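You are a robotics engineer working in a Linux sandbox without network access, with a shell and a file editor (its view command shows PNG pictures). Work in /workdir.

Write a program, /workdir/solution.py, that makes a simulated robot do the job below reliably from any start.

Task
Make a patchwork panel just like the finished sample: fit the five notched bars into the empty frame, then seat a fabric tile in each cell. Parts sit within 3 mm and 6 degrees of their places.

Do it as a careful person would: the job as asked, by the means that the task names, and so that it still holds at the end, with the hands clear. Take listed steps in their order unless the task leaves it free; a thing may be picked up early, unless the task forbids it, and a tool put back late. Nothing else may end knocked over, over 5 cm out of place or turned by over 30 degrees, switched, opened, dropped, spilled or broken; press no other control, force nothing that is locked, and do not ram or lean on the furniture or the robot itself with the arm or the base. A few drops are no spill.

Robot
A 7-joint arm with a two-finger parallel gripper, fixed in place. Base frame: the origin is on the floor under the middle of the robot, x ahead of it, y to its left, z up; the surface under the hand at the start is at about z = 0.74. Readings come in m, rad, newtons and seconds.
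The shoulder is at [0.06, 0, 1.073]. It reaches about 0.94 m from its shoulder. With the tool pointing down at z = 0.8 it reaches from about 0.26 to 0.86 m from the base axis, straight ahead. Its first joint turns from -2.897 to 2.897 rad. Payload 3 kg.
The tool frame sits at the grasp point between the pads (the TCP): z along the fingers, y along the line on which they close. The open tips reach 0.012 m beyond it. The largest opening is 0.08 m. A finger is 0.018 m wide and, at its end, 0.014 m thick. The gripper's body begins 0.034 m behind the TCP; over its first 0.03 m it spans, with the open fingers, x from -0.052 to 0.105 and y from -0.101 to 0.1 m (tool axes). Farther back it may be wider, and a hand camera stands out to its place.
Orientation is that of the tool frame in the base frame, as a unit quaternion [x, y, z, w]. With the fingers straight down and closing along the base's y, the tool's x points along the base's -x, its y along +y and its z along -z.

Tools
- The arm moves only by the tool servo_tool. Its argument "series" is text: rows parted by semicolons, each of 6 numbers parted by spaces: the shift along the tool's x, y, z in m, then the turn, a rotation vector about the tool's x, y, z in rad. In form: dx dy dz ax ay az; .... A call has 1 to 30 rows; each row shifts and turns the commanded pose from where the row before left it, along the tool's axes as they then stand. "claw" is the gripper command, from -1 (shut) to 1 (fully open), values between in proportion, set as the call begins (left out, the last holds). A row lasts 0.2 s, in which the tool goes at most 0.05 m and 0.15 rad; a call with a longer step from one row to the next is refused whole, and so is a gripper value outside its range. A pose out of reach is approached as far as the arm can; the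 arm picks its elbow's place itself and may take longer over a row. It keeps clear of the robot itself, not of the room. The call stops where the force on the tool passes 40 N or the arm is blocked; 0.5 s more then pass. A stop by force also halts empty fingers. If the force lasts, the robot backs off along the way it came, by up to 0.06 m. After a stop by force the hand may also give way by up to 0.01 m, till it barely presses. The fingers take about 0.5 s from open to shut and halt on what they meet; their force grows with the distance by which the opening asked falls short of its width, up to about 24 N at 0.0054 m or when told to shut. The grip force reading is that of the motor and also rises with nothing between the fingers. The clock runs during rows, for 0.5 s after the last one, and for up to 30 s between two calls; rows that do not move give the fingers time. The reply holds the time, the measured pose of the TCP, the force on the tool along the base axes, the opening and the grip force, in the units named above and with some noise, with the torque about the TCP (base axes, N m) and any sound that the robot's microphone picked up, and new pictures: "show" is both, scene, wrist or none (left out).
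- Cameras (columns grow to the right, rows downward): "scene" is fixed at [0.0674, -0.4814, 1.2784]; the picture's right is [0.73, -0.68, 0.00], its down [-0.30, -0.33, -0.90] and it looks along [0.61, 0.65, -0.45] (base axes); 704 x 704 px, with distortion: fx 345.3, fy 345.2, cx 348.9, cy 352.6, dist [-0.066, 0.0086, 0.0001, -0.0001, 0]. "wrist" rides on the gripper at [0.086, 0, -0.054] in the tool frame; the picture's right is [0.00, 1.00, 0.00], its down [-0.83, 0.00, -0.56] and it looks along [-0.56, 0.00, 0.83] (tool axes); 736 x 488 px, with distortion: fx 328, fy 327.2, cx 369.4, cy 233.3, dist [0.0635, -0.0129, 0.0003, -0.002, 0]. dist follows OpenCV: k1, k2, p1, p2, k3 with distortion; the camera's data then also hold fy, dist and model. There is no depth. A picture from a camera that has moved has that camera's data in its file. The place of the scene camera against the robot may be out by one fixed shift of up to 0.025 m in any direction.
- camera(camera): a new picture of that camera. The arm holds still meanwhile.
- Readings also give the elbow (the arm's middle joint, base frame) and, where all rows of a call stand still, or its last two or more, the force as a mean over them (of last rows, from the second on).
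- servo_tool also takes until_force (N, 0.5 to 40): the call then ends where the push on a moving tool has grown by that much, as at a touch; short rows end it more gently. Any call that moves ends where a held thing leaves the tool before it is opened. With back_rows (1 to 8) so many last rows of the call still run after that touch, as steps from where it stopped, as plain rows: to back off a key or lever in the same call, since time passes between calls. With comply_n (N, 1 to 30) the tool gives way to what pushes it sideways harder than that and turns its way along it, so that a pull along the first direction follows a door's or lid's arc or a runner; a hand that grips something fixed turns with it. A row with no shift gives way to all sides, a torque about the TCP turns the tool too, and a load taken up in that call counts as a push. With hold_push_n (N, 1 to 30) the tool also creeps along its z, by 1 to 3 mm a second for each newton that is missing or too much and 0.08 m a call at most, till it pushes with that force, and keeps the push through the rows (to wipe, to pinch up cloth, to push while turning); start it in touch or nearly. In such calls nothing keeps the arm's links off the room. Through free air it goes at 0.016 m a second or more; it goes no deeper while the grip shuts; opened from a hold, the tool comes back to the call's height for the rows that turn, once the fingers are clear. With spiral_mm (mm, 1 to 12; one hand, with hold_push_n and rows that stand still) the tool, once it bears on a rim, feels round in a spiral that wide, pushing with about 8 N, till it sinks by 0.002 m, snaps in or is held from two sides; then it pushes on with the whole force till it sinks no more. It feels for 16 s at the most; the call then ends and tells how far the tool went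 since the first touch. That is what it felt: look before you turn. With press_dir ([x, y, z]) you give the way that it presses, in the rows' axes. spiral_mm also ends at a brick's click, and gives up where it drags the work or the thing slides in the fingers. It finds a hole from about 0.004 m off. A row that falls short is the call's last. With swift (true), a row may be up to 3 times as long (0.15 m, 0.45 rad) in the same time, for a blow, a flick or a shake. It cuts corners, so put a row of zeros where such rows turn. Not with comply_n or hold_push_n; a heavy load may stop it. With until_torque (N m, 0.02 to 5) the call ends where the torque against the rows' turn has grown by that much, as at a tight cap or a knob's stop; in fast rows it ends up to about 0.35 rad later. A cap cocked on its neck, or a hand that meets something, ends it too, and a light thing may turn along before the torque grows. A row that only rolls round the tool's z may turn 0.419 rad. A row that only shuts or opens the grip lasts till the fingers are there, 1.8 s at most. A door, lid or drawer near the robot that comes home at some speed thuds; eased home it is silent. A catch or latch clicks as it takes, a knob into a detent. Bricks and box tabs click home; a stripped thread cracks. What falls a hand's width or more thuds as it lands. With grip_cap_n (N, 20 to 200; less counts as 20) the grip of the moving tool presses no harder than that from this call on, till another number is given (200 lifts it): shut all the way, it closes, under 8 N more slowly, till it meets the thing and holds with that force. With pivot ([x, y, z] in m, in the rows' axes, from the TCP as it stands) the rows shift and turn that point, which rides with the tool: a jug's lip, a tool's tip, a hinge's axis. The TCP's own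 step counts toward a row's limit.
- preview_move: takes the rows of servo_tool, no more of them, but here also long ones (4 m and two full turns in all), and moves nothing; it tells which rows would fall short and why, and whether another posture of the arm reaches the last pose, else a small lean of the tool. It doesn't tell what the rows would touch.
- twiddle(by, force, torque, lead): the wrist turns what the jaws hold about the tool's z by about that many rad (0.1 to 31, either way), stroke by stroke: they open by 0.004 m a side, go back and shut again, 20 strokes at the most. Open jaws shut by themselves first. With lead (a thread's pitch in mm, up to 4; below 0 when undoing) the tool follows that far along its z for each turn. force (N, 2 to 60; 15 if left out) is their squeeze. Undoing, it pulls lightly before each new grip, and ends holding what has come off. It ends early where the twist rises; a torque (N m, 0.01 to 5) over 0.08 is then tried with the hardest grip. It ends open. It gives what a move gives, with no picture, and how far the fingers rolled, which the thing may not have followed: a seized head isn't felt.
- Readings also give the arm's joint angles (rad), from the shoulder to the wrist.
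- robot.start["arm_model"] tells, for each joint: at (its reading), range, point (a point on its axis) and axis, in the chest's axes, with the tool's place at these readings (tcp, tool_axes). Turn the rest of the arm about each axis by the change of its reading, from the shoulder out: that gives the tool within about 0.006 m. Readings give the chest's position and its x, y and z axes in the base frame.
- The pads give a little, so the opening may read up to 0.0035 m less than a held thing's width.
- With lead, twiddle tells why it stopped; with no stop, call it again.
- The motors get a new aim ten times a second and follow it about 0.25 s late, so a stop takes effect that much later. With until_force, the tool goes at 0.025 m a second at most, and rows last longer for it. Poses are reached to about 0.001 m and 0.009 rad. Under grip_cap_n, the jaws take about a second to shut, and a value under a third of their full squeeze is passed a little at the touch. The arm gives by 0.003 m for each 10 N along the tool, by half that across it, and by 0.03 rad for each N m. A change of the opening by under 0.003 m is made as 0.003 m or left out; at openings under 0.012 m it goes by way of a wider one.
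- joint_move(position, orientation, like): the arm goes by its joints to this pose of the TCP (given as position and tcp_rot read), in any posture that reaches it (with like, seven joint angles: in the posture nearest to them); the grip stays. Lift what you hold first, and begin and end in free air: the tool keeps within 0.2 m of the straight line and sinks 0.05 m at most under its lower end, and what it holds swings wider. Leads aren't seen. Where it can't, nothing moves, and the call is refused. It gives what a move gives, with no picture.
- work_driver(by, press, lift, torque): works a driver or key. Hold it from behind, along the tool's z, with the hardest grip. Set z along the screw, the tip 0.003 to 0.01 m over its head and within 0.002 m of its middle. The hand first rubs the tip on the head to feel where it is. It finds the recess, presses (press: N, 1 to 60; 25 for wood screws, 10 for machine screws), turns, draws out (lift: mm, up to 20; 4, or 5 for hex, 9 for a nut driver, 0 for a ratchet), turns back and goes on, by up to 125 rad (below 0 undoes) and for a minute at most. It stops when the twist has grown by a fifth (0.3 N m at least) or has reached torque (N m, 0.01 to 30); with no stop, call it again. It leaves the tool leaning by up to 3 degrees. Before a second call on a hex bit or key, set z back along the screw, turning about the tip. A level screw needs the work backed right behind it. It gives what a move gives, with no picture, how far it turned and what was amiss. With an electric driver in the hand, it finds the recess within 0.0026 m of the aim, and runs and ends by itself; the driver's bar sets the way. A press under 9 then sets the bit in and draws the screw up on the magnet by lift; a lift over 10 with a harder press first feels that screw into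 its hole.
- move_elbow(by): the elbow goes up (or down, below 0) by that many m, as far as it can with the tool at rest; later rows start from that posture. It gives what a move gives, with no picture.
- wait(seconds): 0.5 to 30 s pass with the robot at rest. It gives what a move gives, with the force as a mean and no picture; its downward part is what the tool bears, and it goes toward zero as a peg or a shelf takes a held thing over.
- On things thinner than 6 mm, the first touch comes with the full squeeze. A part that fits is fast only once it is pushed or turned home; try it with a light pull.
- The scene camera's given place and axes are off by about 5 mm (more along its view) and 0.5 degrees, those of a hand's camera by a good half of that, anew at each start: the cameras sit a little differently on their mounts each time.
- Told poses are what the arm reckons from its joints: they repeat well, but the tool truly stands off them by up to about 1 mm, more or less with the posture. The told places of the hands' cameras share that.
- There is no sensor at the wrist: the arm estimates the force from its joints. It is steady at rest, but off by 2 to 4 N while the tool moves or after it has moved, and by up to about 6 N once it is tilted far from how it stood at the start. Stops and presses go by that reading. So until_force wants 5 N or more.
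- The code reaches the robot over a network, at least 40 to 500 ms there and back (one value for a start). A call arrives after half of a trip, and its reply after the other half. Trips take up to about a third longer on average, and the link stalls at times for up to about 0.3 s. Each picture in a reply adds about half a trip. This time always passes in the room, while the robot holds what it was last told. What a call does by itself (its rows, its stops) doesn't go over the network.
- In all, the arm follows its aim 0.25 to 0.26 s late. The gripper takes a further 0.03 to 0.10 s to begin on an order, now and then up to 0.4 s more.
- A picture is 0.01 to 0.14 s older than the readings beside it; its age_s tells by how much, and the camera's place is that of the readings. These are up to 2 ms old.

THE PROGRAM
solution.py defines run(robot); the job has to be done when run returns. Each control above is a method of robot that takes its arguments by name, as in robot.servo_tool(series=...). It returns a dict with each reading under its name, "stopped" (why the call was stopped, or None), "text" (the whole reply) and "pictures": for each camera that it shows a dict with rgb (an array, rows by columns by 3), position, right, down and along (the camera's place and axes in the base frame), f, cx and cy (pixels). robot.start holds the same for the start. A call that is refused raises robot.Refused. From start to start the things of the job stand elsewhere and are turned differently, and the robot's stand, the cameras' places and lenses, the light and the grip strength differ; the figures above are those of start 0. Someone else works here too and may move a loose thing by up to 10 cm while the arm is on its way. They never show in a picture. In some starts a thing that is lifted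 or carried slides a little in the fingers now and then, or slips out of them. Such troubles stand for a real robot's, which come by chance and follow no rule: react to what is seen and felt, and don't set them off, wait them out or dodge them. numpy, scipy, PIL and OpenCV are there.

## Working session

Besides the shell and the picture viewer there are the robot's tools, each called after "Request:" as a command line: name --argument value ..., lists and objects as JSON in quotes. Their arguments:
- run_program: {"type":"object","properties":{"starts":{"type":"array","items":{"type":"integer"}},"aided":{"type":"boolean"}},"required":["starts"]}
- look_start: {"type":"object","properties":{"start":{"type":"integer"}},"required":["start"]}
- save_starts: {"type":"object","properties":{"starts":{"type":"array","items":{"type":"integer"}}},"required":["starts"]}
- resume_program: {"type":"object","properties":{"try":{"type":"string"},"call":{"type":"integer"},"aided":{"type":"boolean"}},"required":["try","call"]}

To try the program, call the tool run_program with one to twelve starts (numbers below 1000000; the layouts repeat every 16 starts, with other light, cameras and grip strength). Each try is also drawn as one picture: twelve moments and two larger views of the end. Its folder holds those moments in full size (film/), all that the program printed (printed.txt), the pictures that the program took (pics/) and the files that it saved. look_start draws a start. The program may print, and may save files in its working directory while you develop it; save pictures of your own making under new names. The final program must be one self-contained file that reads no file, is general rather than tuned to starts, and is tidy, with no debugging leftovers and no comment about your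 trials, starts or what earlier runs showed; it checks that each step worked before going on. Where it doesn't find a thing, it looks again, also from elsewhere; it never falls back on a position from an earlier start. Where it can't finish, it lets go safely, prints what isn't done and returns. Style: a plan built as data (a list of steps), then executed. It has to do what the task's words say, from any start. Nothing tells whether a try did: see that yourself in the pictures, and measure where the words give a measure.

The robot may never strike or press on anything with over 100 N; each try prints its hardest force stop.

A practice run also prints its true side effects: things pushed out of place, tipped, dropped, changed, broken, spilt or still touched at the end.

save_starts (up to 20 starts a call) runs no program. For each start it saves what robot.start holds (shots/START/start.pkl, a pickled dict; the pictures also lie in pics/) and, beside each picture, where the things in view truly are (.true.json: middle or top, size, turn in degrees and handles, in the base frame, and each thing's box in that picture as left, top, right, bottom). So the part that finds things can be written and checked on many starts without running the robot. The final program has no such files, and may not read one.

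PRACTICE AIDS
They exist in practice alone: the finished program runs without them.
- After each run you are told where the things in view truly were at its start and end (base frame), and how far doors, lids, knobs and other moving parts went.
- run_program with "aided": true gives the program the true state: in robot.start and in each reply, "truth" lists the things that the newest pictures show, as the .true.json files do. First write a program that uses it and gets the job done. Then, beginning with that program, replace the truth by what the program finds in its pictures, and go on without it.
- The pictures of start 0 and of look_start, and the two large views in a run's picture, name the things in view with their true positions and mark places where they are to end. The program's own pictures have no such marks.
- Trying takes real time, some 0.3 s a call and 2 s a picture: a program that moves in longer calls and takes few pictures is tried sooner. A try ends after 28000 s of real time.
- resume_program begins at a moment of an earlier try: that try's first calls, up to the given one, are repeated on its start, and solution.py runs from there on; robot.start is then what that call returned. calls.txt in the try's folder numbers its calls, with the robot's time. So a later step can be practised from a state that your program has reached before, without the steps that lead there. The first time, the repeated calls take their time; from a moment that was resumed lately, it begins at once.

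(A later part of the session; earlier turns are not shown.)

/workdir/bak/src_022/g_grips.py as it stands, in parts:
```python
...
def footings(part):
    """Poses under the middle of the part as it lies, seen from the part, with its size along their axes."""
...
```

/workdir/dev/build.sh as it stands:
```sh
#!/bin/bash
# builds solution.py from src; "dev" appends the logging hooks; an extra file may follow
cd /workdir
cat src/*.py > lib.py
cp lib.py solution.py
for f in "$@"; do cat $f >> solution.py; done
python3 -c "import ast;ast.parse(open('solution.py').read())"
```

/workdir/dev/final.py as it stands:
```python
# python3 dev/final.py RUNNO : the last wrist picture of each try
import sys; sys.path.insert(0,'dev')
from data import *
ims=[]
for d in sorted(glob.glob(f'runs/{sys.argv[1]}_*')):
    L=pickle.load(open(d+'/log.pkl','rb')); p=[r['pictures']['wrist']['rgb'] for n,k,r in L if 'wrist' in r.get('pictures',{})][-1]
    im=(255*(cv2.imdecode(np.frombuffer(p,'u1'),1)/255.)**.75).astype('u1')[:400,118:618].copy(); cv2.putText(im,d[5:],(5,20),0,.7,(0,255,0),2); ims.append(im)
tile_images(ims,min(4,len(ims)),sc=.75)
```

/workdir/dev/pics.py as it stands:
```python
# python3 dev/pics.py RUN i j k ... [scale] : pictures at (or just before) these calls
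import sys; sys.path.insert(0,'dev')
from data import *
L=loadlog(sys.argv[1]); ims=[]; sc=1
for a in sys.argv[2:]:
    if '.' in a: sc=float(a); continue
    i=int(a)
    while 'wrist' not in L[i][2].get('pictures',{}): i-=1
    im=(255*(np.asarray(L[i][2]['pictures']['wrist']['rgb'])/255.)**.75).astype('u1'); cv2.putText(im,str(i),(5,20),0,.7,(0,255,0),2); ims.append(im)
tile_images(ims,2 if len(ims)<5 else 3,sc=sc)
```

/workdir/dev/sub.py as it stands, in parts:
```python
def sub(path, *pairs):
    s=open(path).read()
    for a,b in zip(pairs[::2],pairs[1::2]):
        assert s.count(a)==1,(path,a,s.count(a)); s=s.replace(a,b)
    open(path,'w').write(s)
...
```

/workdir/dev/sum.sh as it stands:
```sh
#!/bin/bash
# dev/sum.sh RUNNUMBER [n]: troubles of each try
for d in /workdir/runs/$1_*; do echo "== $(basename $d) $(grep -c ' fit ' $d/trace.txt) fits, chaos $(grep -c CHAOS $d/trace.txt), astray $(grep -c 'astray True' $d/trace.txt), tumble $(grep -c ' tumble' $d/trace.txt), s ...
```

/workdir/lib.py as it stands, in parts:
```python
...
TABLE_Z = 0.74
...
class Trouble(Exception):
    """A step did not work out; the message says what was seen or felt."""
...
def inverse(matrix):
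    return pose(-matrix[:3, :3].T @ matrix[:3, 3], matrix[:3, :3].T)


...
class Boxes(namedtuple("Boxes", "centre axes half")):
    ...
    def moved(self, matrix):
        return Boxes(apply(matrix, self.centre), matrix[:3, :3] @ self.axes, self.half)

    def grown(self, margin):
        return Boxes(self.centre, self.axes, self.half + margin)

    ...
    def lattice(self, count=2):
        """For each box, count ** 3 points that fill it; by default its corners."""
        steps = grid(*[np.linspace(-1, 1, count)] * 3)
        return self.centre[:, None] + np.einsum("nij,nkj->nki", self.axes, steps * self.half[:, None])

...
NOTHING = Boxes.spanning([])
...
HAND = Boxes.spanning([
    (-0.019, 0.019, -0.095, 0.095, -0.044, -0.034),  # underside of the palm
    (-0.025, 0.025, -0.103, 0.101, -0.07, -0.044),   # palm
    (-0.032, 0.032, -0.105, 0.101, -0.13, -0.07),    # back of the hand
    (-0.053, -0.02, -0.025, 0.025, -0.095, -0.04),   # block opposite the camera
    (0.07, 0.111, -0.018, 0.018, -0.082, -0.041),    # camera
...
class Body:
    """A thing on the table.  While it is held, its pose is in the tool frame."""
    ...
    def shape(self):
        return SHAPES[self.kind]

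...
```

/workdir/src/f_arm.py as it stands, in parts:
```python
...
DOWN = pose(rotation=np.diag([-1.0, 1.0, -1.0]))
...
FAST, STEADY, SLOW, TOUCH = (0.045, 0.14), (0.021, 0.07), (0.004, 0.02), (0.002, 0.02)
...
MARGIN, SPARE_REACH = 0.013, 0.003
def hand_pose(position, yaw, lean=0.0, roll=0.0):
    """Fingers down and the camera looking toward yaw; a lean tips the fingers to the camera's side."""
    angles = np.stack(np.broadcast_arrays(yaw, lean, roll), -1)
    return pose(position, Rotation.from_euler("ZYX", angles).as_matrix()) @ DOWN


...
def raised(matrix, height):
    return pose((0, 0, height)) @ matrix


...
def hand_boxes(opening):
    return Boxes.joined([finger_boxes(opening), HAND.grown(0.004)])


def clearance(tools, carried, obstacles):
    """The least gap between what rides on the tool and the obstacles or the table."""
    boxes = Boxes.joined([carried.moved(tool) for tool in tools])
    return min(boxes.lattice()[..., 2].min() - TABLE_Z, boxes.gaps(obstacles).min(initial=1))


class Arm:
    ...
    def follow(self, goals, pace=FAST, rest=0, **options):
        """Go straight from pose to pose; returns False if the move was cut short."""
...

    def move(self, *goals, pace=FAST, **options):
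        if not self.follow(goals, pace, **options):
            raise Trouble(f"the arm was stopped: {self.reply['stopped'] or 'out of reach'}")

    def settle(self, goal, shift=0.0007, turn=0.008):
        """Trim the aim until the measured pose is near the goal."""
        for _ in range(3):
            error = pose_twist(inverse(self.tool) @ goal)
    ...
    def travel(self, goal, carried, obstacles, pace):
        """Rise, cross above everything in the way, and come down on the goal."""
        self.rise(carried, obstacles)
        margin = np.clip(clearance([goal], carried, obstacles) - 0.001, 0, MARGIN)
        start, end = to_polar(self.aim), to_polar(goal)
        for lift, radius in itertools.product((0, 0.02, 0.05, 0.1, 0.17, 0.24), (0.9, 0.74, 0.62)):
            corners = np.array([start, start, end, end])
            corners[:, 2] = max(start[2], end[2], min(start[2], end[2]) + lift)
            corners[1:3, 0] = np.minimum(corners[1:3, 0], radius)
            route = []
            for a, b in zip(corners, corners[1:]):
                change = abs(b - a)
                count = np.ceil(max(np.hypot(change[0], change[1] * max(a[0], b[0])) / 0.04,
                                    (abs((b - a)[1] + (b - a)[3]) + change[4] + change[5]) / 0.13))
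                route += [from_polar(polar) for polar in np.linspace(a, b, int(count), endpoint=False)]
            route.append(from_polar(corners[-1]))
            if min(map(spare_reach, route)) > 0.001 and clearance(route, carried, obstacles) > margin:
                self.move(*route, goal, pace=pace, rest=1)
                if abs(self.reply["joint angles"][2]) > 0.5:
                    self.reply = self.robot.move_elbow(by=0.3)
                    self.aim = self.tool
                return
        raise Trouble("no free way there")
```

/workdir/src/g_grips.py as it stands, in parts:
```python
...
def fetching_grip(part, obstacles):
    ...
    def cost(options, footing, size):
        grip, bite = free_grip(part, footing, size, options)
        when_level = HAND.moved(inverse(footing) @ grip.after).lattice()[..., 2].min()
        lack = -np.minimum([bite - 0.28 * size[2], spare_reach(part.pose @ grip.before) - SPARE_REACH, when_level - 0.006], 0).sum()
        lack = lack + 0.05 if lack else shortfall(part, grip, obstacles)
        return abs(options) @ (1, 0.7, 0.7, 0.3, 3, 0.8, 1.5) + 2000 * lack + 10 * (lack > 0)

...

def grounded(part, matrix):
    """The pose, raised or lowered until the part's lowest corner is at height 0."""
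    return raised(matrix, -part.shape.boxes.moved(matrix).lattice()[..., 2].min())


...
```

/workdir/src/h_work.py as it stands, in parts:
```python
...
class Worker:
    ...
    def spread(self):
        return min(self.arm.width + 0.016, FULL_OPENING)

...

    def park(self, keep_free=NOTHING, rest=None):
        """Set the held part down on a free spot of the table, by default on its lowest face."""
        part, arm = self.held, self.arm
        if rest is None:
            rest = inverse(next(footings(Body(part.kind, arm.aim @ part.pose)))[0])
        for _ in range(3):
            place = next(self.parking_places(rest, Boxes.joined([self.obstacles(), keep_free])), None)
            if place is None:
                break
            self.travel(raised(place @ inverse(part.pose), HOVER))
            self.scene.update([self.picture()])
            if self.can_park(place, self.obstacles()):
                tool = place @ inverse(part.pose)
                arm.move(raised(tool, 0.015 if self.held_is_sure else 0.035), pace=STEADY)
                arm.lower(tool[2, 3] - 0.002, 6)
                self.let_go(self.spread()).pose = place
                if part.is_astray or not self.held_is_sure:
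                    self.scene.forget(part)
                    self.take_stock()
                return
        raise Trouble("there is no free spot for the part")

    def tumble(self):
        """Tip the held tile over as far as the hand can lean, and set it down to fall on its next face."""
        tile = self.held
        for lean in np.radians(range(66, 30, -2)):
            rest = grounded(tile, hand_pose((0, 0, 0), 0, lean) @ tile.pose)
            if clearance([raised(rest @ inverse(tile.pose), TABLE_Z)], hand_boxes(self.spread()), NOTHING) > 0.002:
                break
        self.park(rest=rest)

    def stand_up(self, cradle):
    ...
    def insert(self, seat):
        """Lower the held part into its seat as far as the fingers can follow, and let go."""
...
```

View /tmp/a.png

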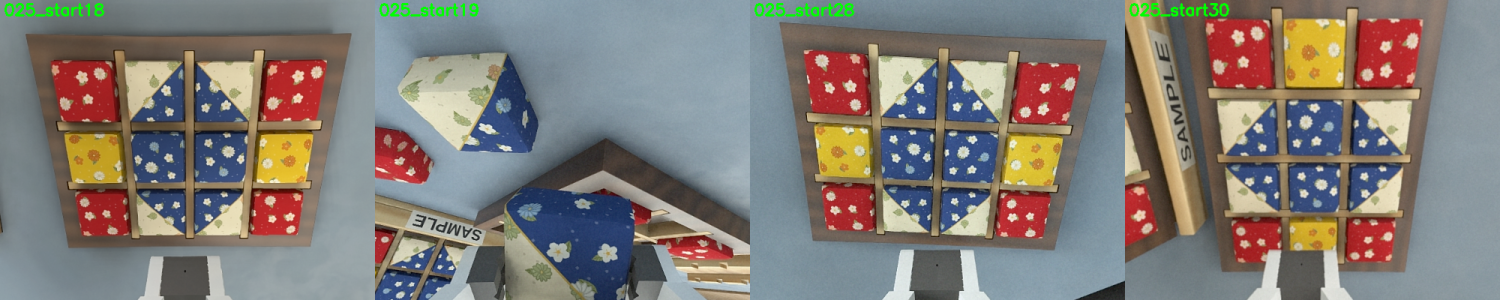

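```bash
cd /workdir; cat dev/sub.py; cat > /tmp/e.py <<'E'
import sys; sys.path.insert(0,'dev')
from sub import *
sub('src/f_arm.py','''    def move(self, *goals, pace=FAST, **options):
        if not self.follow(goals, pace, **options):
            raise Trouble(f"the arm was stopped: {self.reply['stopped'] or 'out of reach'}")
''','''    def move(self, *goals, pace=FAST, **options):
        """Like follow, but a stop is trouble, and the tool then backs off upward."""
        if not self.follow(goals, pace, **options):
            reason = self.reply["stopped"] or "out of reach"
            self.follow([raised(self.aim, 0.02)], STEADY)
            raise Trouble(f"the arm was stopped: {reason}")
''')
sub('src/f_arm.py','''        margin = np.clip(clearance([goal], carried, obstacles) - 0.001, 0, MARGIN)
''','''        margin = min(clearance([goal], carried, obstacles) - 0.001, MARGIN)
''')
sub('src/f_arm.py','''and clearance(route, carried, obstacles) > margin:''','''and clearance(route, carried, obstacles) > margin > 0:''')
sub('src/h_work.py','''    def park(self, keep_free=NOTHING, rest=None):
        """Set the held part down on a free spot of the table, by default on its lowest face."""
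        part, arm = self.held, self.arm
        if rest is None:
            rest = inverse(next(footings(Body(part.kind, arm.aim @ part.pose)))[0])
        for _ in range(3):
''','''    def park(self, keep_free=NOTHING, leans=()):
        """Set the held part down on a free spot of the table."""
        part, arm = self.held, self.arm
        rest = resting_pose(part, arm.aim, leans)
        for _ in range(3):
''')
sub('src/h_work.py','''    def tumble(self):
        """Tip the held tile over as far as the hand can lean, and set it down to fall on its next face."""
        tile = self.held
        for lean in np.radians(range(66, 30, -2)):
            rest = grounded(tile, hand_pose((0, 0, 0), 0, lean) @ tile.pose)
            if clearance([raised(rest @ inverse(tile.pose), TABLE_Z)], hand_boxes(self.spread()), NOTHING) > 0.002:
                break
        self.park(rest=rest)
''','''    def tumble(self):
        """Tip the held tile over as far as the hand can lean, and set it down to fall on its next face."""
        self.park(leans=np.radians(range(66, 30, -2)))
''')
sub('src/g_grips.py','''def grounded(part, matrix):
    """The pose, raised or lowered until the part's lowest corner is at height 0."""
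    return raised(matrix, -part.shape.boxes.moved(matrix).lattice()[..., 2].min())
''','''def resting_pose(part, tool, leans):
    """How to set a held part down so that the hand stays off the table.

    Best with one of these leans of the hand, else flat on a lower face, else as it hangs.
    """
    tipped = [hand_pose((0, 0, 0), 0, lean) @ part.pose for lean in leans]
    flat = [inverse(next(footings(Body(part.kind, hand @ part.pose)))[0]) for hand in (tool, DOWN)]
    for matrix in (*tipped, *flat, DOWN @ part.pose):
        rest = raised(matrix, -part.shape.boxes.moved(matrix).lattice()[..., 2].min())
        if HAND.grown(0.004).moved(rest @ inverse(part.pose)).lattice()[..., 2].min() > 0.002:
            break
    return rest
''')
E
python3 /tmp/e.py && grep -n "grounded" src/*.py dev/*.py; echo 'CHAOS.update(P=0.4, N=9)' > /tmp/c.py; dev/build.sh dev/hook.py dev/x_chaos.py /tmp/c.py
```

```text
def sub(path, *pairs):
    s=open(path).read()
    for a,b in zip(pairs[::2],pairs[1::2]):
        assert s.count(a)==1,(path,a,s.count(a)); s=s.replace(a,b)
    open(path,'w').write(s)
def between(path, a, b, new):
    s=open(path).read(); i=s.index(a); j=s.index(b,i) if b else len(s)
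    open(path,'w').write(s[:i]+new+s[j:])
```

```bash
cd /workdir; python3 - <<'E'
import sys; sys.path.insert(0,'dev')
from sub import *
sub('src/g_grips.py','''        if HAND.grown(0.004).moved(rest @ inverse(part.pose)).lattice()[..., 2].min() > 0.002:''','''        if HAND.moved(rest @ inverse(part.pose)).lattice()[..., 2].min() > 0.005:''')
sub('src/g_grips.py','when_level - 0.006]','when_level - 0.007]')
E
dev/build.sh dev/hook.py dev/x_chaos.py /tmp/c.py
```

```text
(no output)
```

Request:
run_program --starts '[19,20,21,22]'

```text
start 19: the program ran to its end; ended at 1752 s after 880 calls; force stops 0; side effects: none; picture: runs/026_start19/film.png
truly, at the start (base frame, m): empty panel frame middle [0.663, 0.109, 0.752], turned 0.0 degrees; long lattice bar middle [0.725, 0.366, 0.762], turned -85.0 degrees; long lattice bar middle [0.768, 0.379, 0.747], turned 104.0 degrees; short lattice bar middle [0.645, 0.36, 0.762], turned -85.0 degrees; short lattice bar middle [0.605, 0.357, 0.762], turned -85.0 degrees; short lattice bar middle [0.566, 0.354, 0.762], turned -85.0 degrees; red fabric tile middle [0.668, -0.099, 0.752], turned 33.0 degrees; two-colour fabric tile middle [0.469, -0.072, 0.752], turned 47.0 degrees; two-colour fabric tile middle [0.721, -0.179, 0.752], turned 161.0 degrees; red fabric tile middle [0.836, -0.221, 0.752], turned -159.0 degrees; yellow fabric tile middle [0.476, 0.196, 0.752], turned -105.0 degrees; blue fabric tile middle [0.799, -0.377, 0.752], turned 4.0 degrees; blue fabric tile middle [0.52, 0.526, 0.752], turned -24.0 degrees; yellow fabric tile middle [0.737, -0.29, 0.752], turned 174.0 degrees; red fabric tile middle [0.445, -0.247, 0.752], turned 70.0 degrees; two-colour fabric tile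 middle [0.555, -0.059, 0.752], turned -134.0 degrees
truly, at the end (base frame, m):

start 20: the program ran to its end; ended at 1902 s after 874 calls; force stops 0; side effects: none; picture: runs/026_start20/film.png
truly, at the start (base frame, m): empty panel frame middle [0.66, 0.02, 0.752], turned -90.0 degrees; long lattice bar middle [0.794, 0.319, 0.762], turned -98.0 degrees; long lattice bar middle [0.86, 0.335, 0.747], turned 64.0 degrees; short lattice bar middle [0.715, 0.33, 0.762], turned -98.0 degrees; short lattice bar middle [0.676, 0.336, 0.762], turned -98.0 degrees; short lattice bar middle [0.636, 0.342, 0.762], turned -98.0 degrees; red fabric tile middle [0.362, -0.209, 0.752], turned -74.0 degrees; two-colour fabric tile middle [0.82, -0.421, 0.752], turned 26.0 degrees; two-colour fabric tile middle [0.657, -0.346, 0.752], turned -4.0 degrees; red fabric tile middle [0.544, -0.367, 0.752], turned -160.0 degrees; yellow fabric tile middle [0.42, 0.236, 0.752], turned -83.0 degrees; blue fabric tile middle [0.49, 0.011, 0.752], turned -77.0 degrees; blue fabric tile middle [0.574, 0.512, 0.752], turned -82.0 degrees; yellow fabric tile middle [0.441, -0.151, 0.752], turned -30.0 degrees; red fabric tile middle [0.62, -0.157, 0.752], turned -48.0 degrees; two-colour fabric tile middle [0.643, -0.259, 0.752], turned 128.0 degrees
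truly, at the end (base frame, m):

start 21: the program ran to its end; ended at 1520 s after 798 calls; force stops 0; side effects: none; picture: runs/026_start21/film.png
truly, at the start (base frame, m): empty panel frame middle [0.664, 0.087, 0.752], turned -96.0 degrees; long lattice bar middle [0.817, 0.423, 0.747], turned 100.0 degrees; long lattice bar middle [0.697, 0.356, 0.762], turned -116.0 degrees; short lattice bar middle [0.661, 0.374, 0.762], turned -116.0 degrees; short lattice bar middle [0.625, 0.392, 0.762], turned -116.0 degrees; short lattice bar middle [0.59, 0.409, 0.762], turned -116.0 degrees; red fabric tile middle [0.694, -0.195, 0.752], turned 1.0 degrees; two-colour fabric tile middle [0.843, -0.252, 0.752], turned 165.0 degrees; two-colour fabric tile middle [0.764, -0.129, 0.752], turned 6.0 degrees; red fabric tile middle [0.603, -0.303, 0.752], turned -107.0 degrees; yellow fabric tile middle [0.488, 0.407, 0.752], turned 70.0 degrees; blue fabric tile middle [0.669, -0.428, 0.752], turned 91.0 degrees; blue fabric tile middle [0.453, 0.048, 0.752], turned -85.0 degrees; yellow fabric tile middle [0.298, -0.22, 0.752], turned 159.0 degrees; red fabric tile middle [0.475, -0.099, 0.752], turned -156.0 degrees; two-colour fabric tile middle [0.455, -0.31, 0.752], turned 101.0 degrees
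truly, at the end (base frame, m): empty panel frame middle [0.664, 0.087, 0.752], turned -96.0 degrees; long lattice bar middle [0.635, 0.09, 0.757], turned 83.0 degrees; long lattice bar middle [0.692, 0.084, 0.757], turned -96.0 degrees; short lattice bar middle [0.67, 0.144, 0.757], turned 174.0 degrees; short lattice bar middle [0.664, 0.087, 0.757], turned 174.0 degrees; short lattice bar middle [0.657, 0.03, 0.757], turned 174.0 degrees; red fabric tile middle [0.617, 0.178, 0.762], turned -6.0 degrees; two-colour fabric tile middle [0.603, 0.065, 0.762], turned 173.0 degrees; two-colour fabric tile middle [0.718, 0.053, 0.762], turned -96.0 degrees; red fabric tile middle [0.731, 0.166, 0.762], turned -96.0 degrees; yellow fabric tile middle [0.673, 0.173, 0.762], turned 84.0 degrees; blue fabric tile middle [0.661, 0.059, 0.762], turned 83.0 degrees; blue fabric tile middle [0.667, 0.116, 0.762], turned -97.0 degrees; yellow fabric tile middle [0.654, 0.001, 0.762], turned 84.0 degrees; red fabric tile middle [0.711, -0.005, 0.762], turned 174.0 degrees; two-colour fabric tile middle [0.61, 0.122, 0.762], turned 84.0 degrees

start 22: the program ran to its end; ended at 1600 s after 950 calls; force stops 0; side effects: none; picture: runs/026_start22/film.png
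truly, at the start (base frame, m): empty panel frame middle [0.566, 0.033, 0.752], turned 176.0 degrees; long lattice bar middle [0.859, 0.367, 0.747], turned -74.0 degrees; long lattice bar middle [0.758, 0.367, 0.762], turned -104.0 degrees; short lattice bar middle [0.719, 0.377, 0.762], turned -104.0 degrees; short lattice bar middle [0.68, 0.386, 0.762], turned -104.0 degrees; short lattice bar middle [0.642, 0.396, 0.762], turned -104.0 degrees; red fabric tile middle [0.487, -0.261, 0.752], turned -138.0 degrees; two-colour fabric tile middle [0.661, -0.142, 0.752], turned -81.0 degrees; two-colour fabric tile middle [0.573, -0.326, 0.752], turned -147.0 degrees; red fabric tile middle [0.671, -0.382, 0.752], turned -2.0 degrees; yellow fabric tile middle [0.77, 0.085, 0.752], turned -123.0 degrees; blue fabric tile middle [0.846, -0.208, 0.752], turned -7.0 degrees; blue fabric tile middle [0.68, 0.542, 0.752], turned 25.0 degrees; yellow fabric tile middle [0.7, -0.298, 0.752], turned -95.0 degrees; red fabric tile middle [0.504, -0.15, 0.752], turned -98.0 degrees; two-colour fabric tile middle [0.682, -0.216, 0.752], turned -68.0 degrees
truly, at the end (base frame, m):
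```

```bash
cd /workdir; dev/sum.sh 026 12; python3 dev/final.py 026
```

```text
== 026_start19 27 fits, chaos 9, astray 12, tumble 1, stand 1, survey 1,  880 END clock 1751.4 cpu 261
 282 !! short bar 3: the part is not where it was
 880 !! The panel is finished.
== 026_start20 27 fits, chaos 9, astray 8, tumble 1, stand 1, survey 1,  874 END clock 1901.8 cpu 224
  87 !! long bar 2: stopped in row 2: the held thing left the tool
 874 !! The panel is finished.
== 026_start21 27 fits, chaos 7, astray 6, tumble 0, stand 1, survey 1,  798 END clock 1520.3 cpu 189
  53 !! long bar 2: there is no room for the fingers
  63 !! long bar 2: the part has slipped out
 588 !! two-colour-3,2: there is no room for the fingers
 798 !! The panel is finished.
== 026_start22 27 fits, chaos 9, astray 10, tumble 1, stand 0, survey 1,  950 END clock 1600.0 cpu 256
 881 !! blue-2,2: there is no room for the fingers
 950 !! The panel is finished.
```

View /tmp/a.png

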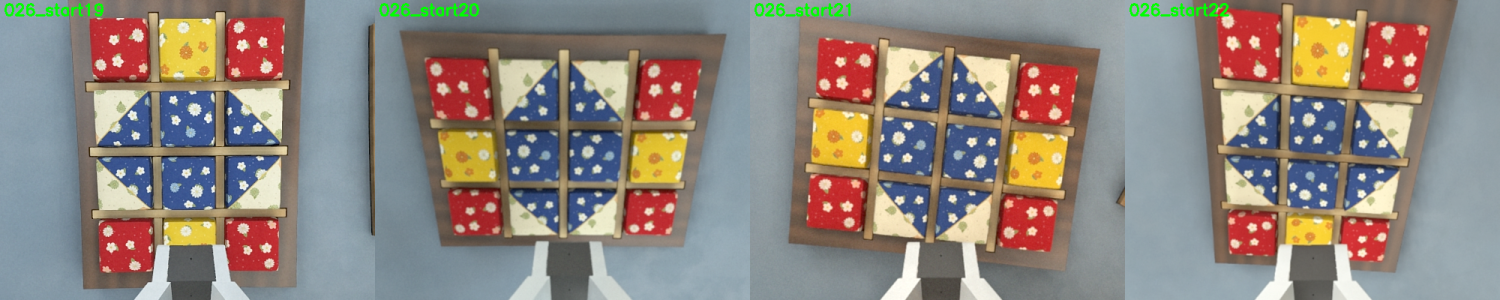

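```bash
cd /workdir; mkdir -p bak/src_026 && cp src/* bak/src_026/; echo 'CHAOS.update(P=0.35, N=4, steps=5, roll=0.6, kinds=("long","short"))' > /tmp/c.py; dev/build.sh dev/hook.py dev/x_chaos.py /tmp/c.py
```

```text
(no output)
```

Request:
run_program --starts '[23,24,25,26,27,16]'

```text
start 23: the program ran to its end; ended at 318 s after 194 calls; force stops 0; side effects: none; picture: runs/027_start23/film.png
truly, at the start (base frame, m): empty panel frame middle [0.634, 0.091, 0.752], turned 90.0 degrees; long lattice bar middle [0.809, 0.472, 0.747], turned 91.0 degrees; long lattice bar middle [0.697, 0.436, 0.762], turned -115.0 degrees; short lattice bar middle [0.661, 0.453, 0.762], turned -115.0 degrees; short lattice bar middle [0.624, 0.469, 0.762], turned -115.0 degrees; short lattice bar middle [0.588, 0.486, 0.762], turned -115.0 degrees; red fabric tile middle [0.434, 0.013, 0.752], turned 178.0 degrees; two-colour fabric tile middle [0.675, -0.108, 0.752], turned 164.0 degrees; two-colour fabric tile middle [0.438, 0.145, 0.752], turned 90.0 degrees; red fabric tile middle [0.789, -0.083, 0.752], turned 17.0 degrees; yellow fabric tile middle [0.316, 0.315, 0.752], turned -99.0 degrees; blue fabric tile middle [0.571, -0.128, 0.752], turned -28.0 degrees; blue fabric tile middle [0.87, 0.256, 0.752], turned 103.0 degrees; yellow fabric tile middle [0.601, -0.242, 0.752], turned 26.0 degrees; red fabric tile middle [0.343, -0.202, 0.752], turned -144.0 degrees; two-colour fabric tile middle [0.46, -0.255, 0.752], turned 41.0 degrees
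truly, at the end (base frame, m):

start 24: the program ran to its end; ended at 1089 s after 529 calls; force stops 0; side effects: none; picture: runs/027_start24/film.png
truly, at the start (base frame, m): empty panel frame middle [0.634, -0.057, 0.752], turned -91.0 degrees; long lattice bar middle [0.826, 0.26, 0.747], turned -89.0 degrees; long lattice bar middle [0.719, 0.207, 0.762], turned -88.0 degrees; short lattice bar middle [0.679, 0.205, 0.762], turned -88.0 degrees; short lattice bar middle [0.639, 0.203, 0.762], turned -88.0 degrees; short lattice bar middle [0.599, 0.202, 0.762], turned -88.0 degrees; red fabric tile middle [0.407, -0.39, 0.752], turned -41.0 degrees; two-colour fabric tile middle [0.77, -0.431, 0.752], turned 175.0 degrees; two-colour fabric tile middle [0.412, -0.109, 0.752], turned -96.0 degrees; red fabric tile middle [0.64, -0.323, 0.752], turned 104.0 degrees; yellow fabric tile middle [0.424, 0.171, 0.752], turned 70.0 degrees; blue fabric tile middle [0.898, -0.239, 0.752], turned 146.0 degrees; blue fabric tile middle [0.486, 0.349, 0.752], turned -106.0 degrees; yellow fabric tile middle [0.747, -0.277, 0.752], turned -158.0 degrees; red fabric tile middle [0.562, -0.385, 0.752], turned -23.0 degrees; two-colour fabric tile middle [0.385, -0.203, 0.752], turned -81.0 degrees
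truly, at the end (base frame, m):

start 25: the program ran to its end; ended at 874 s after 332 calls; force stops 0; side effects: none; picture: runs/027_start25/film.png
truly, at the start (base frame, m): empty panel frame middle [0.681, -0.055, 0.752], turned -7.0 degrees; long lattice bar middle [0.834, 0.212, 0.762], turned -97.0 degrees; long lattice bar middle [0.899, 0.249, 0.747], turned -88.0 degrees; short lattice bar middle [0.755, 0.221, 0.762], turned -97.0 degrees; short lattice bar middle [0.715, 0.226, 0.762], turned -97.0 degrees; short lattice bar middle [0.676, 0.231, 0.762], turned -97.0 degrees; red fabric tile middle [0.809, -0.253, 0.752], turned -141.0 degrees; two-colour fabric tile middle [0.713, -0.232, 0.752], turned 110.0 degrees; two-colour fabric tile middle [0.426, -0.387, 0.752], turned 135.0 degrees; red fabric tile middle [0.436, -0.162, 0.752], turned -69.0 degrees; yellow fabric tile middle [0.595, 0.375, 0.752], turned 140.0 degrees; blue fabric tile middle [0.475, -0.086, 0.752], turned 0.0 degrees; blue fabric tile middle [0.34, 0.209, 0.752], turned -155.0 degrees; yellow fabric tile middle [0.659, -0.368, 0.752], turned -17.0 degrees; red fabric tile middle [0.754, -0.363, 0.752], turned -79.0 degrees; two-colour fabric tile middle [0.622, -0.255, 0.752], turned -119.0 degrees
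truly, at the end (base frame, m):

start 26: the program ran to its end; ended at 3212 s after 1746 calls; force stops 1, the hardest at 40 N; side effects: none; picture: runs/027_start26/film.png
truly, at the start (base frame, m): empty panel frame middle [0.675, -0.016, 0.752], turned -175.0 degrees; long lattice bar middle [0.867, 0.307, 0.762], turned -100.0 degrees; long lattice bar middle [0.828, 0.314, 0.762], turned -100.0 degrees; short lattice bar middle [0.789, 0.321, 0.762], turned -100.0 degrees; short lattice bar middle [0.749, 0.328, 0.762], turned -100.0 degrees; short lattice bar middle [0.71, 0.335, 0.762], turned -100.0 degrees; red fabric tile middle [0.442, 0.104, 0.752], turned -161.0 degrees; two-colour fabric tile middle [0.348, -0.257, 0.752], turned 86.0 degrees; two-colour fabric tile middle [0.873, -0.251, 0.752], turned -29.0 degrees; red fabric tile middle [0.52, -0.232, 0.752], turned -160.0 degrees; yellow fabric tile middle [0.451, 0.324, 0.752], turned -159.0 degrees; blue fabric tile middle [0.624, -0.425, 0.752], turned -123.0 degrees; blue fabric tile middle [0.618, 0.519, 0.752], turned 30.0 degrees; yellow fabric tile middle [0.695, -0.187, 0.752], turned -5.0 degrees; red fabric tile middle [0.488, -0.392, 0.752], turned 127.0 degrees; two-colour fabric tile middle [0.777, -0.222, 0.752], turned 40.0 degrees
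truly, at the end (base frame, m): empty panel frame middle [0.675, -0.016, 0.752], turned -175.0 degrees; long lattice bar middle [0.672, 0.012, 0.757], turned -175.0 degrees; long lattice bar middle [0.677, -0.045, 0.757], turned -175.0 degrees; short lattice bar middle [0.635, 0.33, 0.744], turned 82.0 degrees; short lattice bar middle [0.675, -0.017, 0.757], turned -85.0 degrees; short lattice bar middle [0.618, -0.022, 0.757], turned -85.0 degrees; red fabric tile middle [0.442, 0.104, 0.752], turned -161.0 degrees; two-colour fabric tile middle [0.348, -0.257, 0.752], turned 86.0 degrees; two-colour fabric tile middle [0.873, -0.251, 0.752], turned -29.0 degrees; red fabric tile middle [0.52, -0.232, 0.752], turned -160.0 degrees; yellow fabric tile middle [0.451, 0.324, 0.752], turned -159.0 degrees; blue fabric tile middle [0.624, -0.425, 0.752], turned -123.0 degrees; blue fabric tile middle [0.618, 0.519, 0.752], turned 30.0 degrees; yellow fabric tile middle [0.695, -0.187, 0.752], turned -5.0 degrees; red fabric tile middle [0.488, -0.392, 0.752], turned 127.0 degrees; two-colour fabric tile middle [0.777, -0.222, 0.752], turned 40.0 degrees

start 27: the program ran to its end; ended at 4246 s after 2159 calls; force stops 0; side effects: none; picture: runs/027_start27/film.png
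truly, at the start (base frame, m): empty panel frame middle [0.673, 0.105, 0.752], turned 15.0 degrees; long lattice bar middle [0.849, 0.364, 0.747], turned -125.0 degrees; long lattice bar middle [0.433, 0.26, 0.747], turned 1.0 degrees; short lattice bar middle [0.691, 0.37, 0.762], turned -90.0 degrees; short lattice bar middle [0.651, 0.37, 0.762], turned -90.0 degrees; short lattice bar middle [0.611, 0.37, 0.762], turned -90.0 degrees; red fabric tile middle [0.438, -0.071, 0.752], turned -139.0 degrees; two-colour fabric tile middle [0.792, -0.215, 0.752], turned 97.0 degrees; two-colour fabric tile middle [0.699, -0.417, 0.752], turned 147.0 degrees; red fabric tile middle [0.713, -0.165, 0.752], turned 142.0 degrees; yellow fabric tile middle [0.448, 0.32, 0.752], turned -58.0 degrees; blue fabric tile middle [0.635, -0.143, 0.752], turned 5.0 degrees; blue fabric tile middle [0.417, 0.188, 0.752], turned 101.0 degrees; yellow fabric tile middle [0.444, -0.238, 0.752], turned 95.0 degrees; red fabric tile middle [0.598, -0.254, 0.752], turned -150.0 degrees; two-colour fabric tile middle [0.863, -0.304, 0.752], turned 0.0 degrees
truly, at the end (base frame, m): empty panel frame middle [0.674, 0.105, 0.752], turned 15.0 degrees; long lattice bar middle [0.667, 0.133, 0.757], turned -165.0 degrees; long lattice bar middle [0.681, 0.078, 0.757], turned 15.0 degrees; short lattice bar middle [0.674, 0.105, 0.757], turned 105.0 degrees; short lattice bar middle [0.619, 0.09, 0.757], turned -75.0 degrees; short lattice bar middle [0.511, 0.029, 0.747], turned -79.0 degrees; red fabric tile middle [0.438, -0.071, 0.752], turned -139.0 degrees; two-colour fabric tile middle [0.792, -0.215, 0.752], turned 97.0 degrees; two-colour fabric tile middle [0.699, -0.417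, 0.752], turned 147.0 degrees; red fabric tile middle [0.713, -0.165, 0.752], turned 142.0 degrees; yellow fabric tile middle [0.448, 0.32, 0.752], turned -58.0 degrees; blue fabric tile middle [0.635, -0.143, 0.752], turned 5.0 degrees; blue fabric tile middle [0.417, 0.188, 0.752], turned 101.0 degrees; yellow fabric tile middle [0.444, -0.238, 0.752], turned 95.0 degrees; red fabric tile middle [0.598, -0.254, 0.752], turned -150.0 degrees; two-colour fabric tile middle [0.863, -0.304, 0.752], turned 0.0 degrees

start 16: the program ran to its end; ended at 602 s after 319 calls; force stops 0; side effects: none; picture: runs/027_start16/film.png
truly, at the start (base frame, m): empty panel frame middle [0.671, 0.052, 0.752], turned -84.0 degrees; long lattice bar middle [0.767, 0.216, 0.747], turned -1.0 degrees; long lattice bar middle [0.724, 0.381, 0.762], turned -92.0 degrees; short lattice bar middle [0.684, 0.383, 0.762], turned -92.0 degrees; short lattice bar middle [0.644, 0.384, 0.762], turned -92.0 degrees; short lattice bar middle [0.604, 0.386, 0.762], turned -92.0 degrees; red fabric tile middle [0.512, -0.323, 0.752], turned -147.0 degrees; two-colour fabric tile middle [0.483, -0.127, 0.752], turned 163.0 degrees; two-colour fabric tile middle [0.648, -0.149, 0.752], turned 127.0 degrees; red fabric tile middle [0.537, -0.215, 0.752], turned -29.0 degrees; yellow fabric tile middle [0.408, 0.3, 0.752], turned 22.0 degrees; blue fabric tile middle [0.865, -0.121, 0.752], turned -108.0 degrees; blue fabric tile middle [0.43, 0.406, 0.752], turned -1.0 degrees; yellow fabric tile middle [0.338, -0.085, 0.752], turned -165.0 degrees; red fabric tile middle [0.468, -0.011, 0.752], turned -57.0 degrees; two-colour fabric tile middle [0.502, 0.194,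 0.752], turned 130.0 degrees
truly, at the end (base frame, m):
```

```bash
cd /workdir; dev/sum.sh 027 14; grep -n -E "CHAOS|add_any_part ->|forget|stand_up|move_aside|!!" runs/027_start26/trace.txt | cut -d: -f2- | cut -c1-130 | head -60
```

```text
== 027_start16 7 fits, chaos 2, astray 3, tumble 0, stand 1, survey 1,  319 END clock 601.6 cpu 80
 319 !! The panel is finished.
== 027_start23 6 fits, chaos 0, astray 0, tumble 0, stand 0, survey 1,  194 END clock 318.1 cpu 18
  60 !! long bar 2: there is no room for the fingers
 194 !! The panel is finished.
== 027_start24 9 fits, chaos 4, astray 7, tumble 0, stand 3, survey 2,  529 END clock 1088.4 cpu 215
 529 !! The panel is finished.
== 027_start25 8 fits, chaos 2, astray 13, tumble 0, stand 0, survey 1,  332 END clock 873.4 cpu 310
 224 !! long bar 1: there is no room for the fingers
 262 !! long bar 1: the fingers did not close on the part
 275 !! long bar 1: the part is not where it was
 295 !! long bar 1: the fingers did not close on the part
 313 !! long bar 1: the fingers did not close on the part
 331 !! long bar 1: the fingers did not close on the part
 331 !! Stopped: gave up on long bar 1. Not done: long bar 1, long bar 2, short bar 1, short bar 2, short bar 3, red-1,1
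== 027_start26 12 fits, chaos 1, astray 56, tumble 0, stand 1, survey 1, 1746 END clock 3212.1 cpu 786
 458 !! short bar 3: the part cannot be brought to its seat
 630 !! short bar 3: stopped in row 2: the held thing left the tool
 863 !! short bar 3: the part cannot be brought to its seat
1080 !! short bar 3: the part cannot be brought to its seat
1305 !! short bar 3: the part cannot be brought to its seat
1525 !! short bar 3: the part cannot be brought to its seat
1745 !! short bar 3: the part cannot be brought to its seat
1745 !! Stopped: gave up on short bar 3. Not done: short bar 3, red-1,1, red tile in row 3, column 1, two-colour tile in
== 027_start27 16 fits, chaos 4, astray 63, tumble 0, stand 3, survey 1, 2159 END clock 4245.5 cpu 1040
 696 !! short bar 3: the part cannot be brought to its seat
 918 !! short bar 3: the part cannot be brought to its seat
1139 !! short bar 3: the part cannot be brought to its seat
1362 !! short bar 3: the part cannot be brought to its seat
1447 !! short bar 3: the part is not seated: it is 7 mm off in height
1686 !! short bar 3: the part cannot be brought to its seat
1936 !! short bar 3: the part cannot be brought to its seat
2158 !! short bar 3: the part cannot be brought to its seat
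2158 !! Stopped: gave up on short bar 3. Not done: short bar 3, red-1,1, red tile in row 3, column 1, two-colour tile in
  27  move_aside long(0.828 0.313 0.755 80)
  71  move_aside long(0.867 0.306 0.755 80)
 184   CHAOS short 10 12
 190 !! short bar 3: the arm was stopped: chaos
 190  forget short(0.745 0.019 0.853 94)
 200    add_any_part -> short(0.751 0.019 0.767 -86 tilt89) astray True
 200  move_aside short(0.751 0.019 0.767 -86 tilt89)
 220    forget short(0.642 0.205 0.744 -86 tilt90)
 230      add_any_part -> short(0.642 0.206 0.744 -86 tilt90) astray True
 230  move_aside short(0.642 0.206 0.744 -86 tilt90)
 247    forget short(0.642 0.206 0.744 -86 tilt90)
 257      add_any_part -> short(0.643 0.206 0.744 -86 tilt90) astray True
 257  move_aside short(0.643 0.206 0.744 -86 tilt90)
 274    forget short(0.642 0.206 0.744 -86 tilt90)
 284      add_any_part -> short(0.641 0.206 0.744 -86 tilt90) astray True
 284  move_aside short(0.641 0.206 0.744 -86 tilt90)
 301    forget short(0.642 0.206 0.744 -86 tilt90)
 311      add_any_part -> short(0.642 0.205 0.744 -85 tilt90) astray True
 320  stand_up
 360   forget short(0.782 0.322 0.768 80 tilt90)
 370     add_any_part -> short(0.796 0.320 0.763 80 tilt86) astray True
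 370  move_aside short(0.796 0.320 0.763 80 tilt86)
 389    forget short(0.642 0.329 0.744 80 tilt90)
 399      add_any_part -> short(0.643 0.328 0.744 80 tilt90) astray True
 399  move_aside short(0.643 0.328 0.744 80 tilt90)
 418    forget short(0.642 0.329 0.744 79 tilt90)
 428      add_any_part -> short(0.642 0.329 0.744 80 tilt90) astray True
 428  move_aside short(0.642 0.329 0.744 80 tilt90)
 448    forget short(0.642 0.329 0.744 79 tilt90)
 458      add_any_part -> short(0.641 0.329 0.744 79 tilt90) astray True
 458 !! short bar 3: the part cannot be brought to its seat
 458  move_aside short(0.641 0.329 0.744 79 tilt90)
 475    forget short(0.642 0.329 0.744 79 tilt90)
 485      add_any_part -> short(0.641 0.329 0.744 79 tilt90) astray True
 485  move_aside short(0.641 0.329 0.744 79 tilt90)
 502    forget short(0.642 0.329 0.744 79 tilt90)
 512      add_any_part -> short(0.642 0.329 0.744 80 tilt90) astray True
 512  move_aside short(0.642 0.329 0.744 80 tilt90)
 529    forget short(0.642 0.329 0.744 79 tilt90)
 539      add_any_part -> short(0.641 0.329 0.744 80 tilt90) astray True
 539  move_aside short(0.641 0.329 0.744 80 tilt90)
 556    forget short(0.642 0.329 0.744 79 tilt90)
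 566      add_any_part -> short(0.642 0.329 0.744 80 tilt90) astray True
 566  move_aside short(0.642 0.329 0.744 80 tilt90)
 583    forget short(0.642 0.329 0.744 79 tilt90)
 593      add_any_part -> short(0.641 0.329 0.744 79 tilt90) astray True
 593  move_aside short(0.641 0.329 0.744 79 tilt90)
 610    forget short(0.642 0.329 0.744 79 tilt90)
 620      add_any_part -> short(0.641 0.329 0.744 79 tilt90) astray True
 620  move_aside short(0.641 0.329 0.744 79 tilt90)
 630 !! short bar 3: the arm was stopped: stopped in row 2: the held thing left the tool; the commanded pose is now the measured o
 630  forget short(0.640 0.329 0.814 79 tilt90)
 640    add_any_part -> short(0.642 0.329 0.744 79 tilt90) astray True
 640  move_aside short(0.642 0.329 0.744 79 tilt90)
 656    forget short(0.642 0.329 0.744 79 tilt90)
 666      add_any_part -> short(0.642 0.329 0.744 79 tilt90) astray True
 666  move_aside short(0.642 0.329 0.744 79 tilt90)
 685    forget short(0.642 0.329 0.744 80 tilt90)
 695      add_any_part -> short(0.642 0.330 0.744 80 tilt90) astray True
 695  move_aside short(0.642 0.330 0.744 80 tilt90)
```

```bash
cd /workdir; cat dev/replay.py; awk '$1>=184 && $1<=372' runs/027_start26/trace.txt | cut -c1-170 | grep -v -E "search|take_stock|add_any_part [a-z]"; python3 dev/pics.py 027_start26 320 362 364 391
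```

```text
# python3 dev/replay.py RUNFOLDER [debug]: feeds the logged replies to solution.py; stops where the calls differ
import sys,pickle,importlib.util,numpy as np
import cv2
def loadlog(run):
    L=pickle.load(open(f'/workdir/runs/{run}/log.pkl','rb'))
    for n,k,r in L:
        for p in r.get('pictures',{}).values():
            if isinstance(p['rgb'],bytes): p['rgb']=cv2.imdecode(np.frombuffer(p['rgb'],'u1'),1)
    return L
class Diverged(BaseException): pass
class Replay:
    class Refused(Exception): pass
    def __init__(s,run,strict=True): s.log=loadlog(run); s.start=s.log[0][2]; s.i=0; s.strict=strict
    def __getattr__(s,name):
        def call(**k):
            s.i+=1
            if s.i>=len(s.log): raise Diverged('end of log')
            n,kk,r=s.log[s.i]
            if n!=name or (s.strict and set(k)!=set(kk)): raise Diverged(f'call {s.i}: {name} {list(k)} vs {n} {list(kk)}')
            if 'refused' in r: raise s.Refused(r['refused'])
            return r
        return call
def load(path='/workdir/solution.py'):
    sp=importlib.util.spec_from_file_location('sol',path); m=importlib.util.module_from_spec(sp); sp.loader.exec_module(m); return m
if __name__=='__main__':
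    m=load(); m.ECHO=True; r=Replay(sys.argv[1]); m.LOG=r
    try: getattr(m,'_run',m.run)(r)
    except Diverged as e: print('DIVERGED',e)
 184   measure_held -> 0.86 w7.2 [-0.1 -0.3 -0.6 | 0 11 -3]
 184  insert
 184   CHAOS short 10 12
 190 !! short bar 3: the arm was stopped: chaos
 190 recover
 190  forget short(0.745 0.019 0.853 94)
 200    add_any_part -> short(0.751 0.019 0.767 -86 tilt89) astray True
 200 fit short
 200  move_aside short(0.751 0.019 0.767 -86 tilt89)
 200   pick short(0.751 0.019 0.767 -86 tilt89) grip([-0. 10.  7.] o30 ypr[180.  -0.  89.])
 212    measure_held -> 0.93 w12.9 [0.2 0.4 -0.2 | 0 -3 -1]
 212   park
 216     STOP stopped in row 9: touch [0.9, -0.7, 0.9] 0.0129
 217    lower -> 1.9
 217    let_go 0.03
 220    forget short(0.642 0.205 0.744 -86 tilt90)
 230      add_any_part -> short(0.642 0.206 0.744 -86 tilt90) astray True
 230  move_aside short(0.642 0.206 0.744 -86 tilt90)
 230   pick short(0.642 0.206 0.744 -86 tilt90) grip([-0. 10.  7.] o30 ypr[-180.   -0.   90.])
 239    measure_held -> 0.91 w12.9 [-0.1 0.0 -0.2 | -0 1 -8]
 239   park
 243     STOP stopped in row 9: touch [1.1, 0.1, 2.4] 0.0129
 244    lower -> 1.9
 244    let_go 0.03
 247    forget short(0.642 0.206 0.744 -86 tilt90)
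 257      add_any_part -> short(0.643 0.206 0.744 -86 tilt90) astray True
 257  move_aside short(0.643 0.206 0.744 -86 tilt90)
 257   pick short(0.643 0.206 0.744 -86 tilt90) grip([-0. 10.  7.] o30 ypr[-180.   -0.   90.])
 267    measure_held -> 0.87 w12.9 [-0.5 0.1 -0.2 | -0 -4 -8]
 267   park
 271    lower -> 1.9
 271    let_go 0.03
 274    forget short(0.642 0.206 0.744 -86 tilt90)
 284      add_any_part -> short(0.641 0.206 0.744 -86 tilt90) astray True
 284  move_aside short(0.641 0.206 0.744 -86 tilt90)
 284   pick short(0.641 0.206 0.744 -86 tilt90) grip([-0. 10.  7.] o30 ypr[-180.   -0.   90.])
 293    measure_held -> 0.93 w12.9 [0.3 0.2 -0.1 | -0 -1 -11]
 293   park
 297     STOP stopped in row 9: touch [0.9, 0.2, 2.6] 0.0129
 298    lower -> 1.8
 298    let_go 0.03
 301    forget short(0.642 0.206 0.744 -86 tilt90)
 311      add_any_part -> short(0.642 0.205 0.744 -85 tilt90) astray True
 311  pick short(0.642 0.205 0.744 -85 tilt90) grip([ 0. 10.  7.] o30 ypr[  0.   0. -90.])
 320   measure_held -> 0.98 w12.9 [1.3 -0.6 0.0 | 0 1 16]
 320  stand_up
 324    STOP stopped in row 6: touch [0.3, -0.3, 0.6] 0.0129
 325    STOP stopped in row 2: touch [0.3, -0.2, 0.8] 0.0129
 325   lower -> 3.1
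 331    STOP stopped in row 4: touch [-0.7, 0.7, 1.4] 0.0072
 332    STOP stopped in row 3: touch [0.4, 0.6, 0.6] 0.0072
 332   lower -> 7.5
 338    STOP stopped in row 5: touch [0.9, 0.5, 0.2] 0.0135
 339    STOP stopped in row 2: touch [0.3, 0.0, 0.0] 0.0135
 339   lower -> 3.8
 345    STOP stopped in row 5: touch [1.1, 0.8, 1.2] 0.0132
 346    STOP stopped in row 3: touch [1.6, 0.5, 1.7] 0.0132
 346   lower -> 4.7
 352    STOP stopped in row 5: touch [1.4, -0.3, 1.2] 0.0132
 353    STOP stopped in row 3: touch [1.3, -0.2, 1.2] 0.0132
 353   lower -> 4.9
 357   let_go 0.02
 360   forget short(0.782 0.322 0.768 80 tilt90)
 370     add_any_part -> short(0.796 0.320 0.763 80 tilt86) astray True
 370  move_aside short(0.796 0.320 0.763 80 tilt86)
 370   pick short(0.796 0.320 0.763 80 tilt86) grip([ -0. -11.   7.] o30 ypr[-6. -0. 90.])
```

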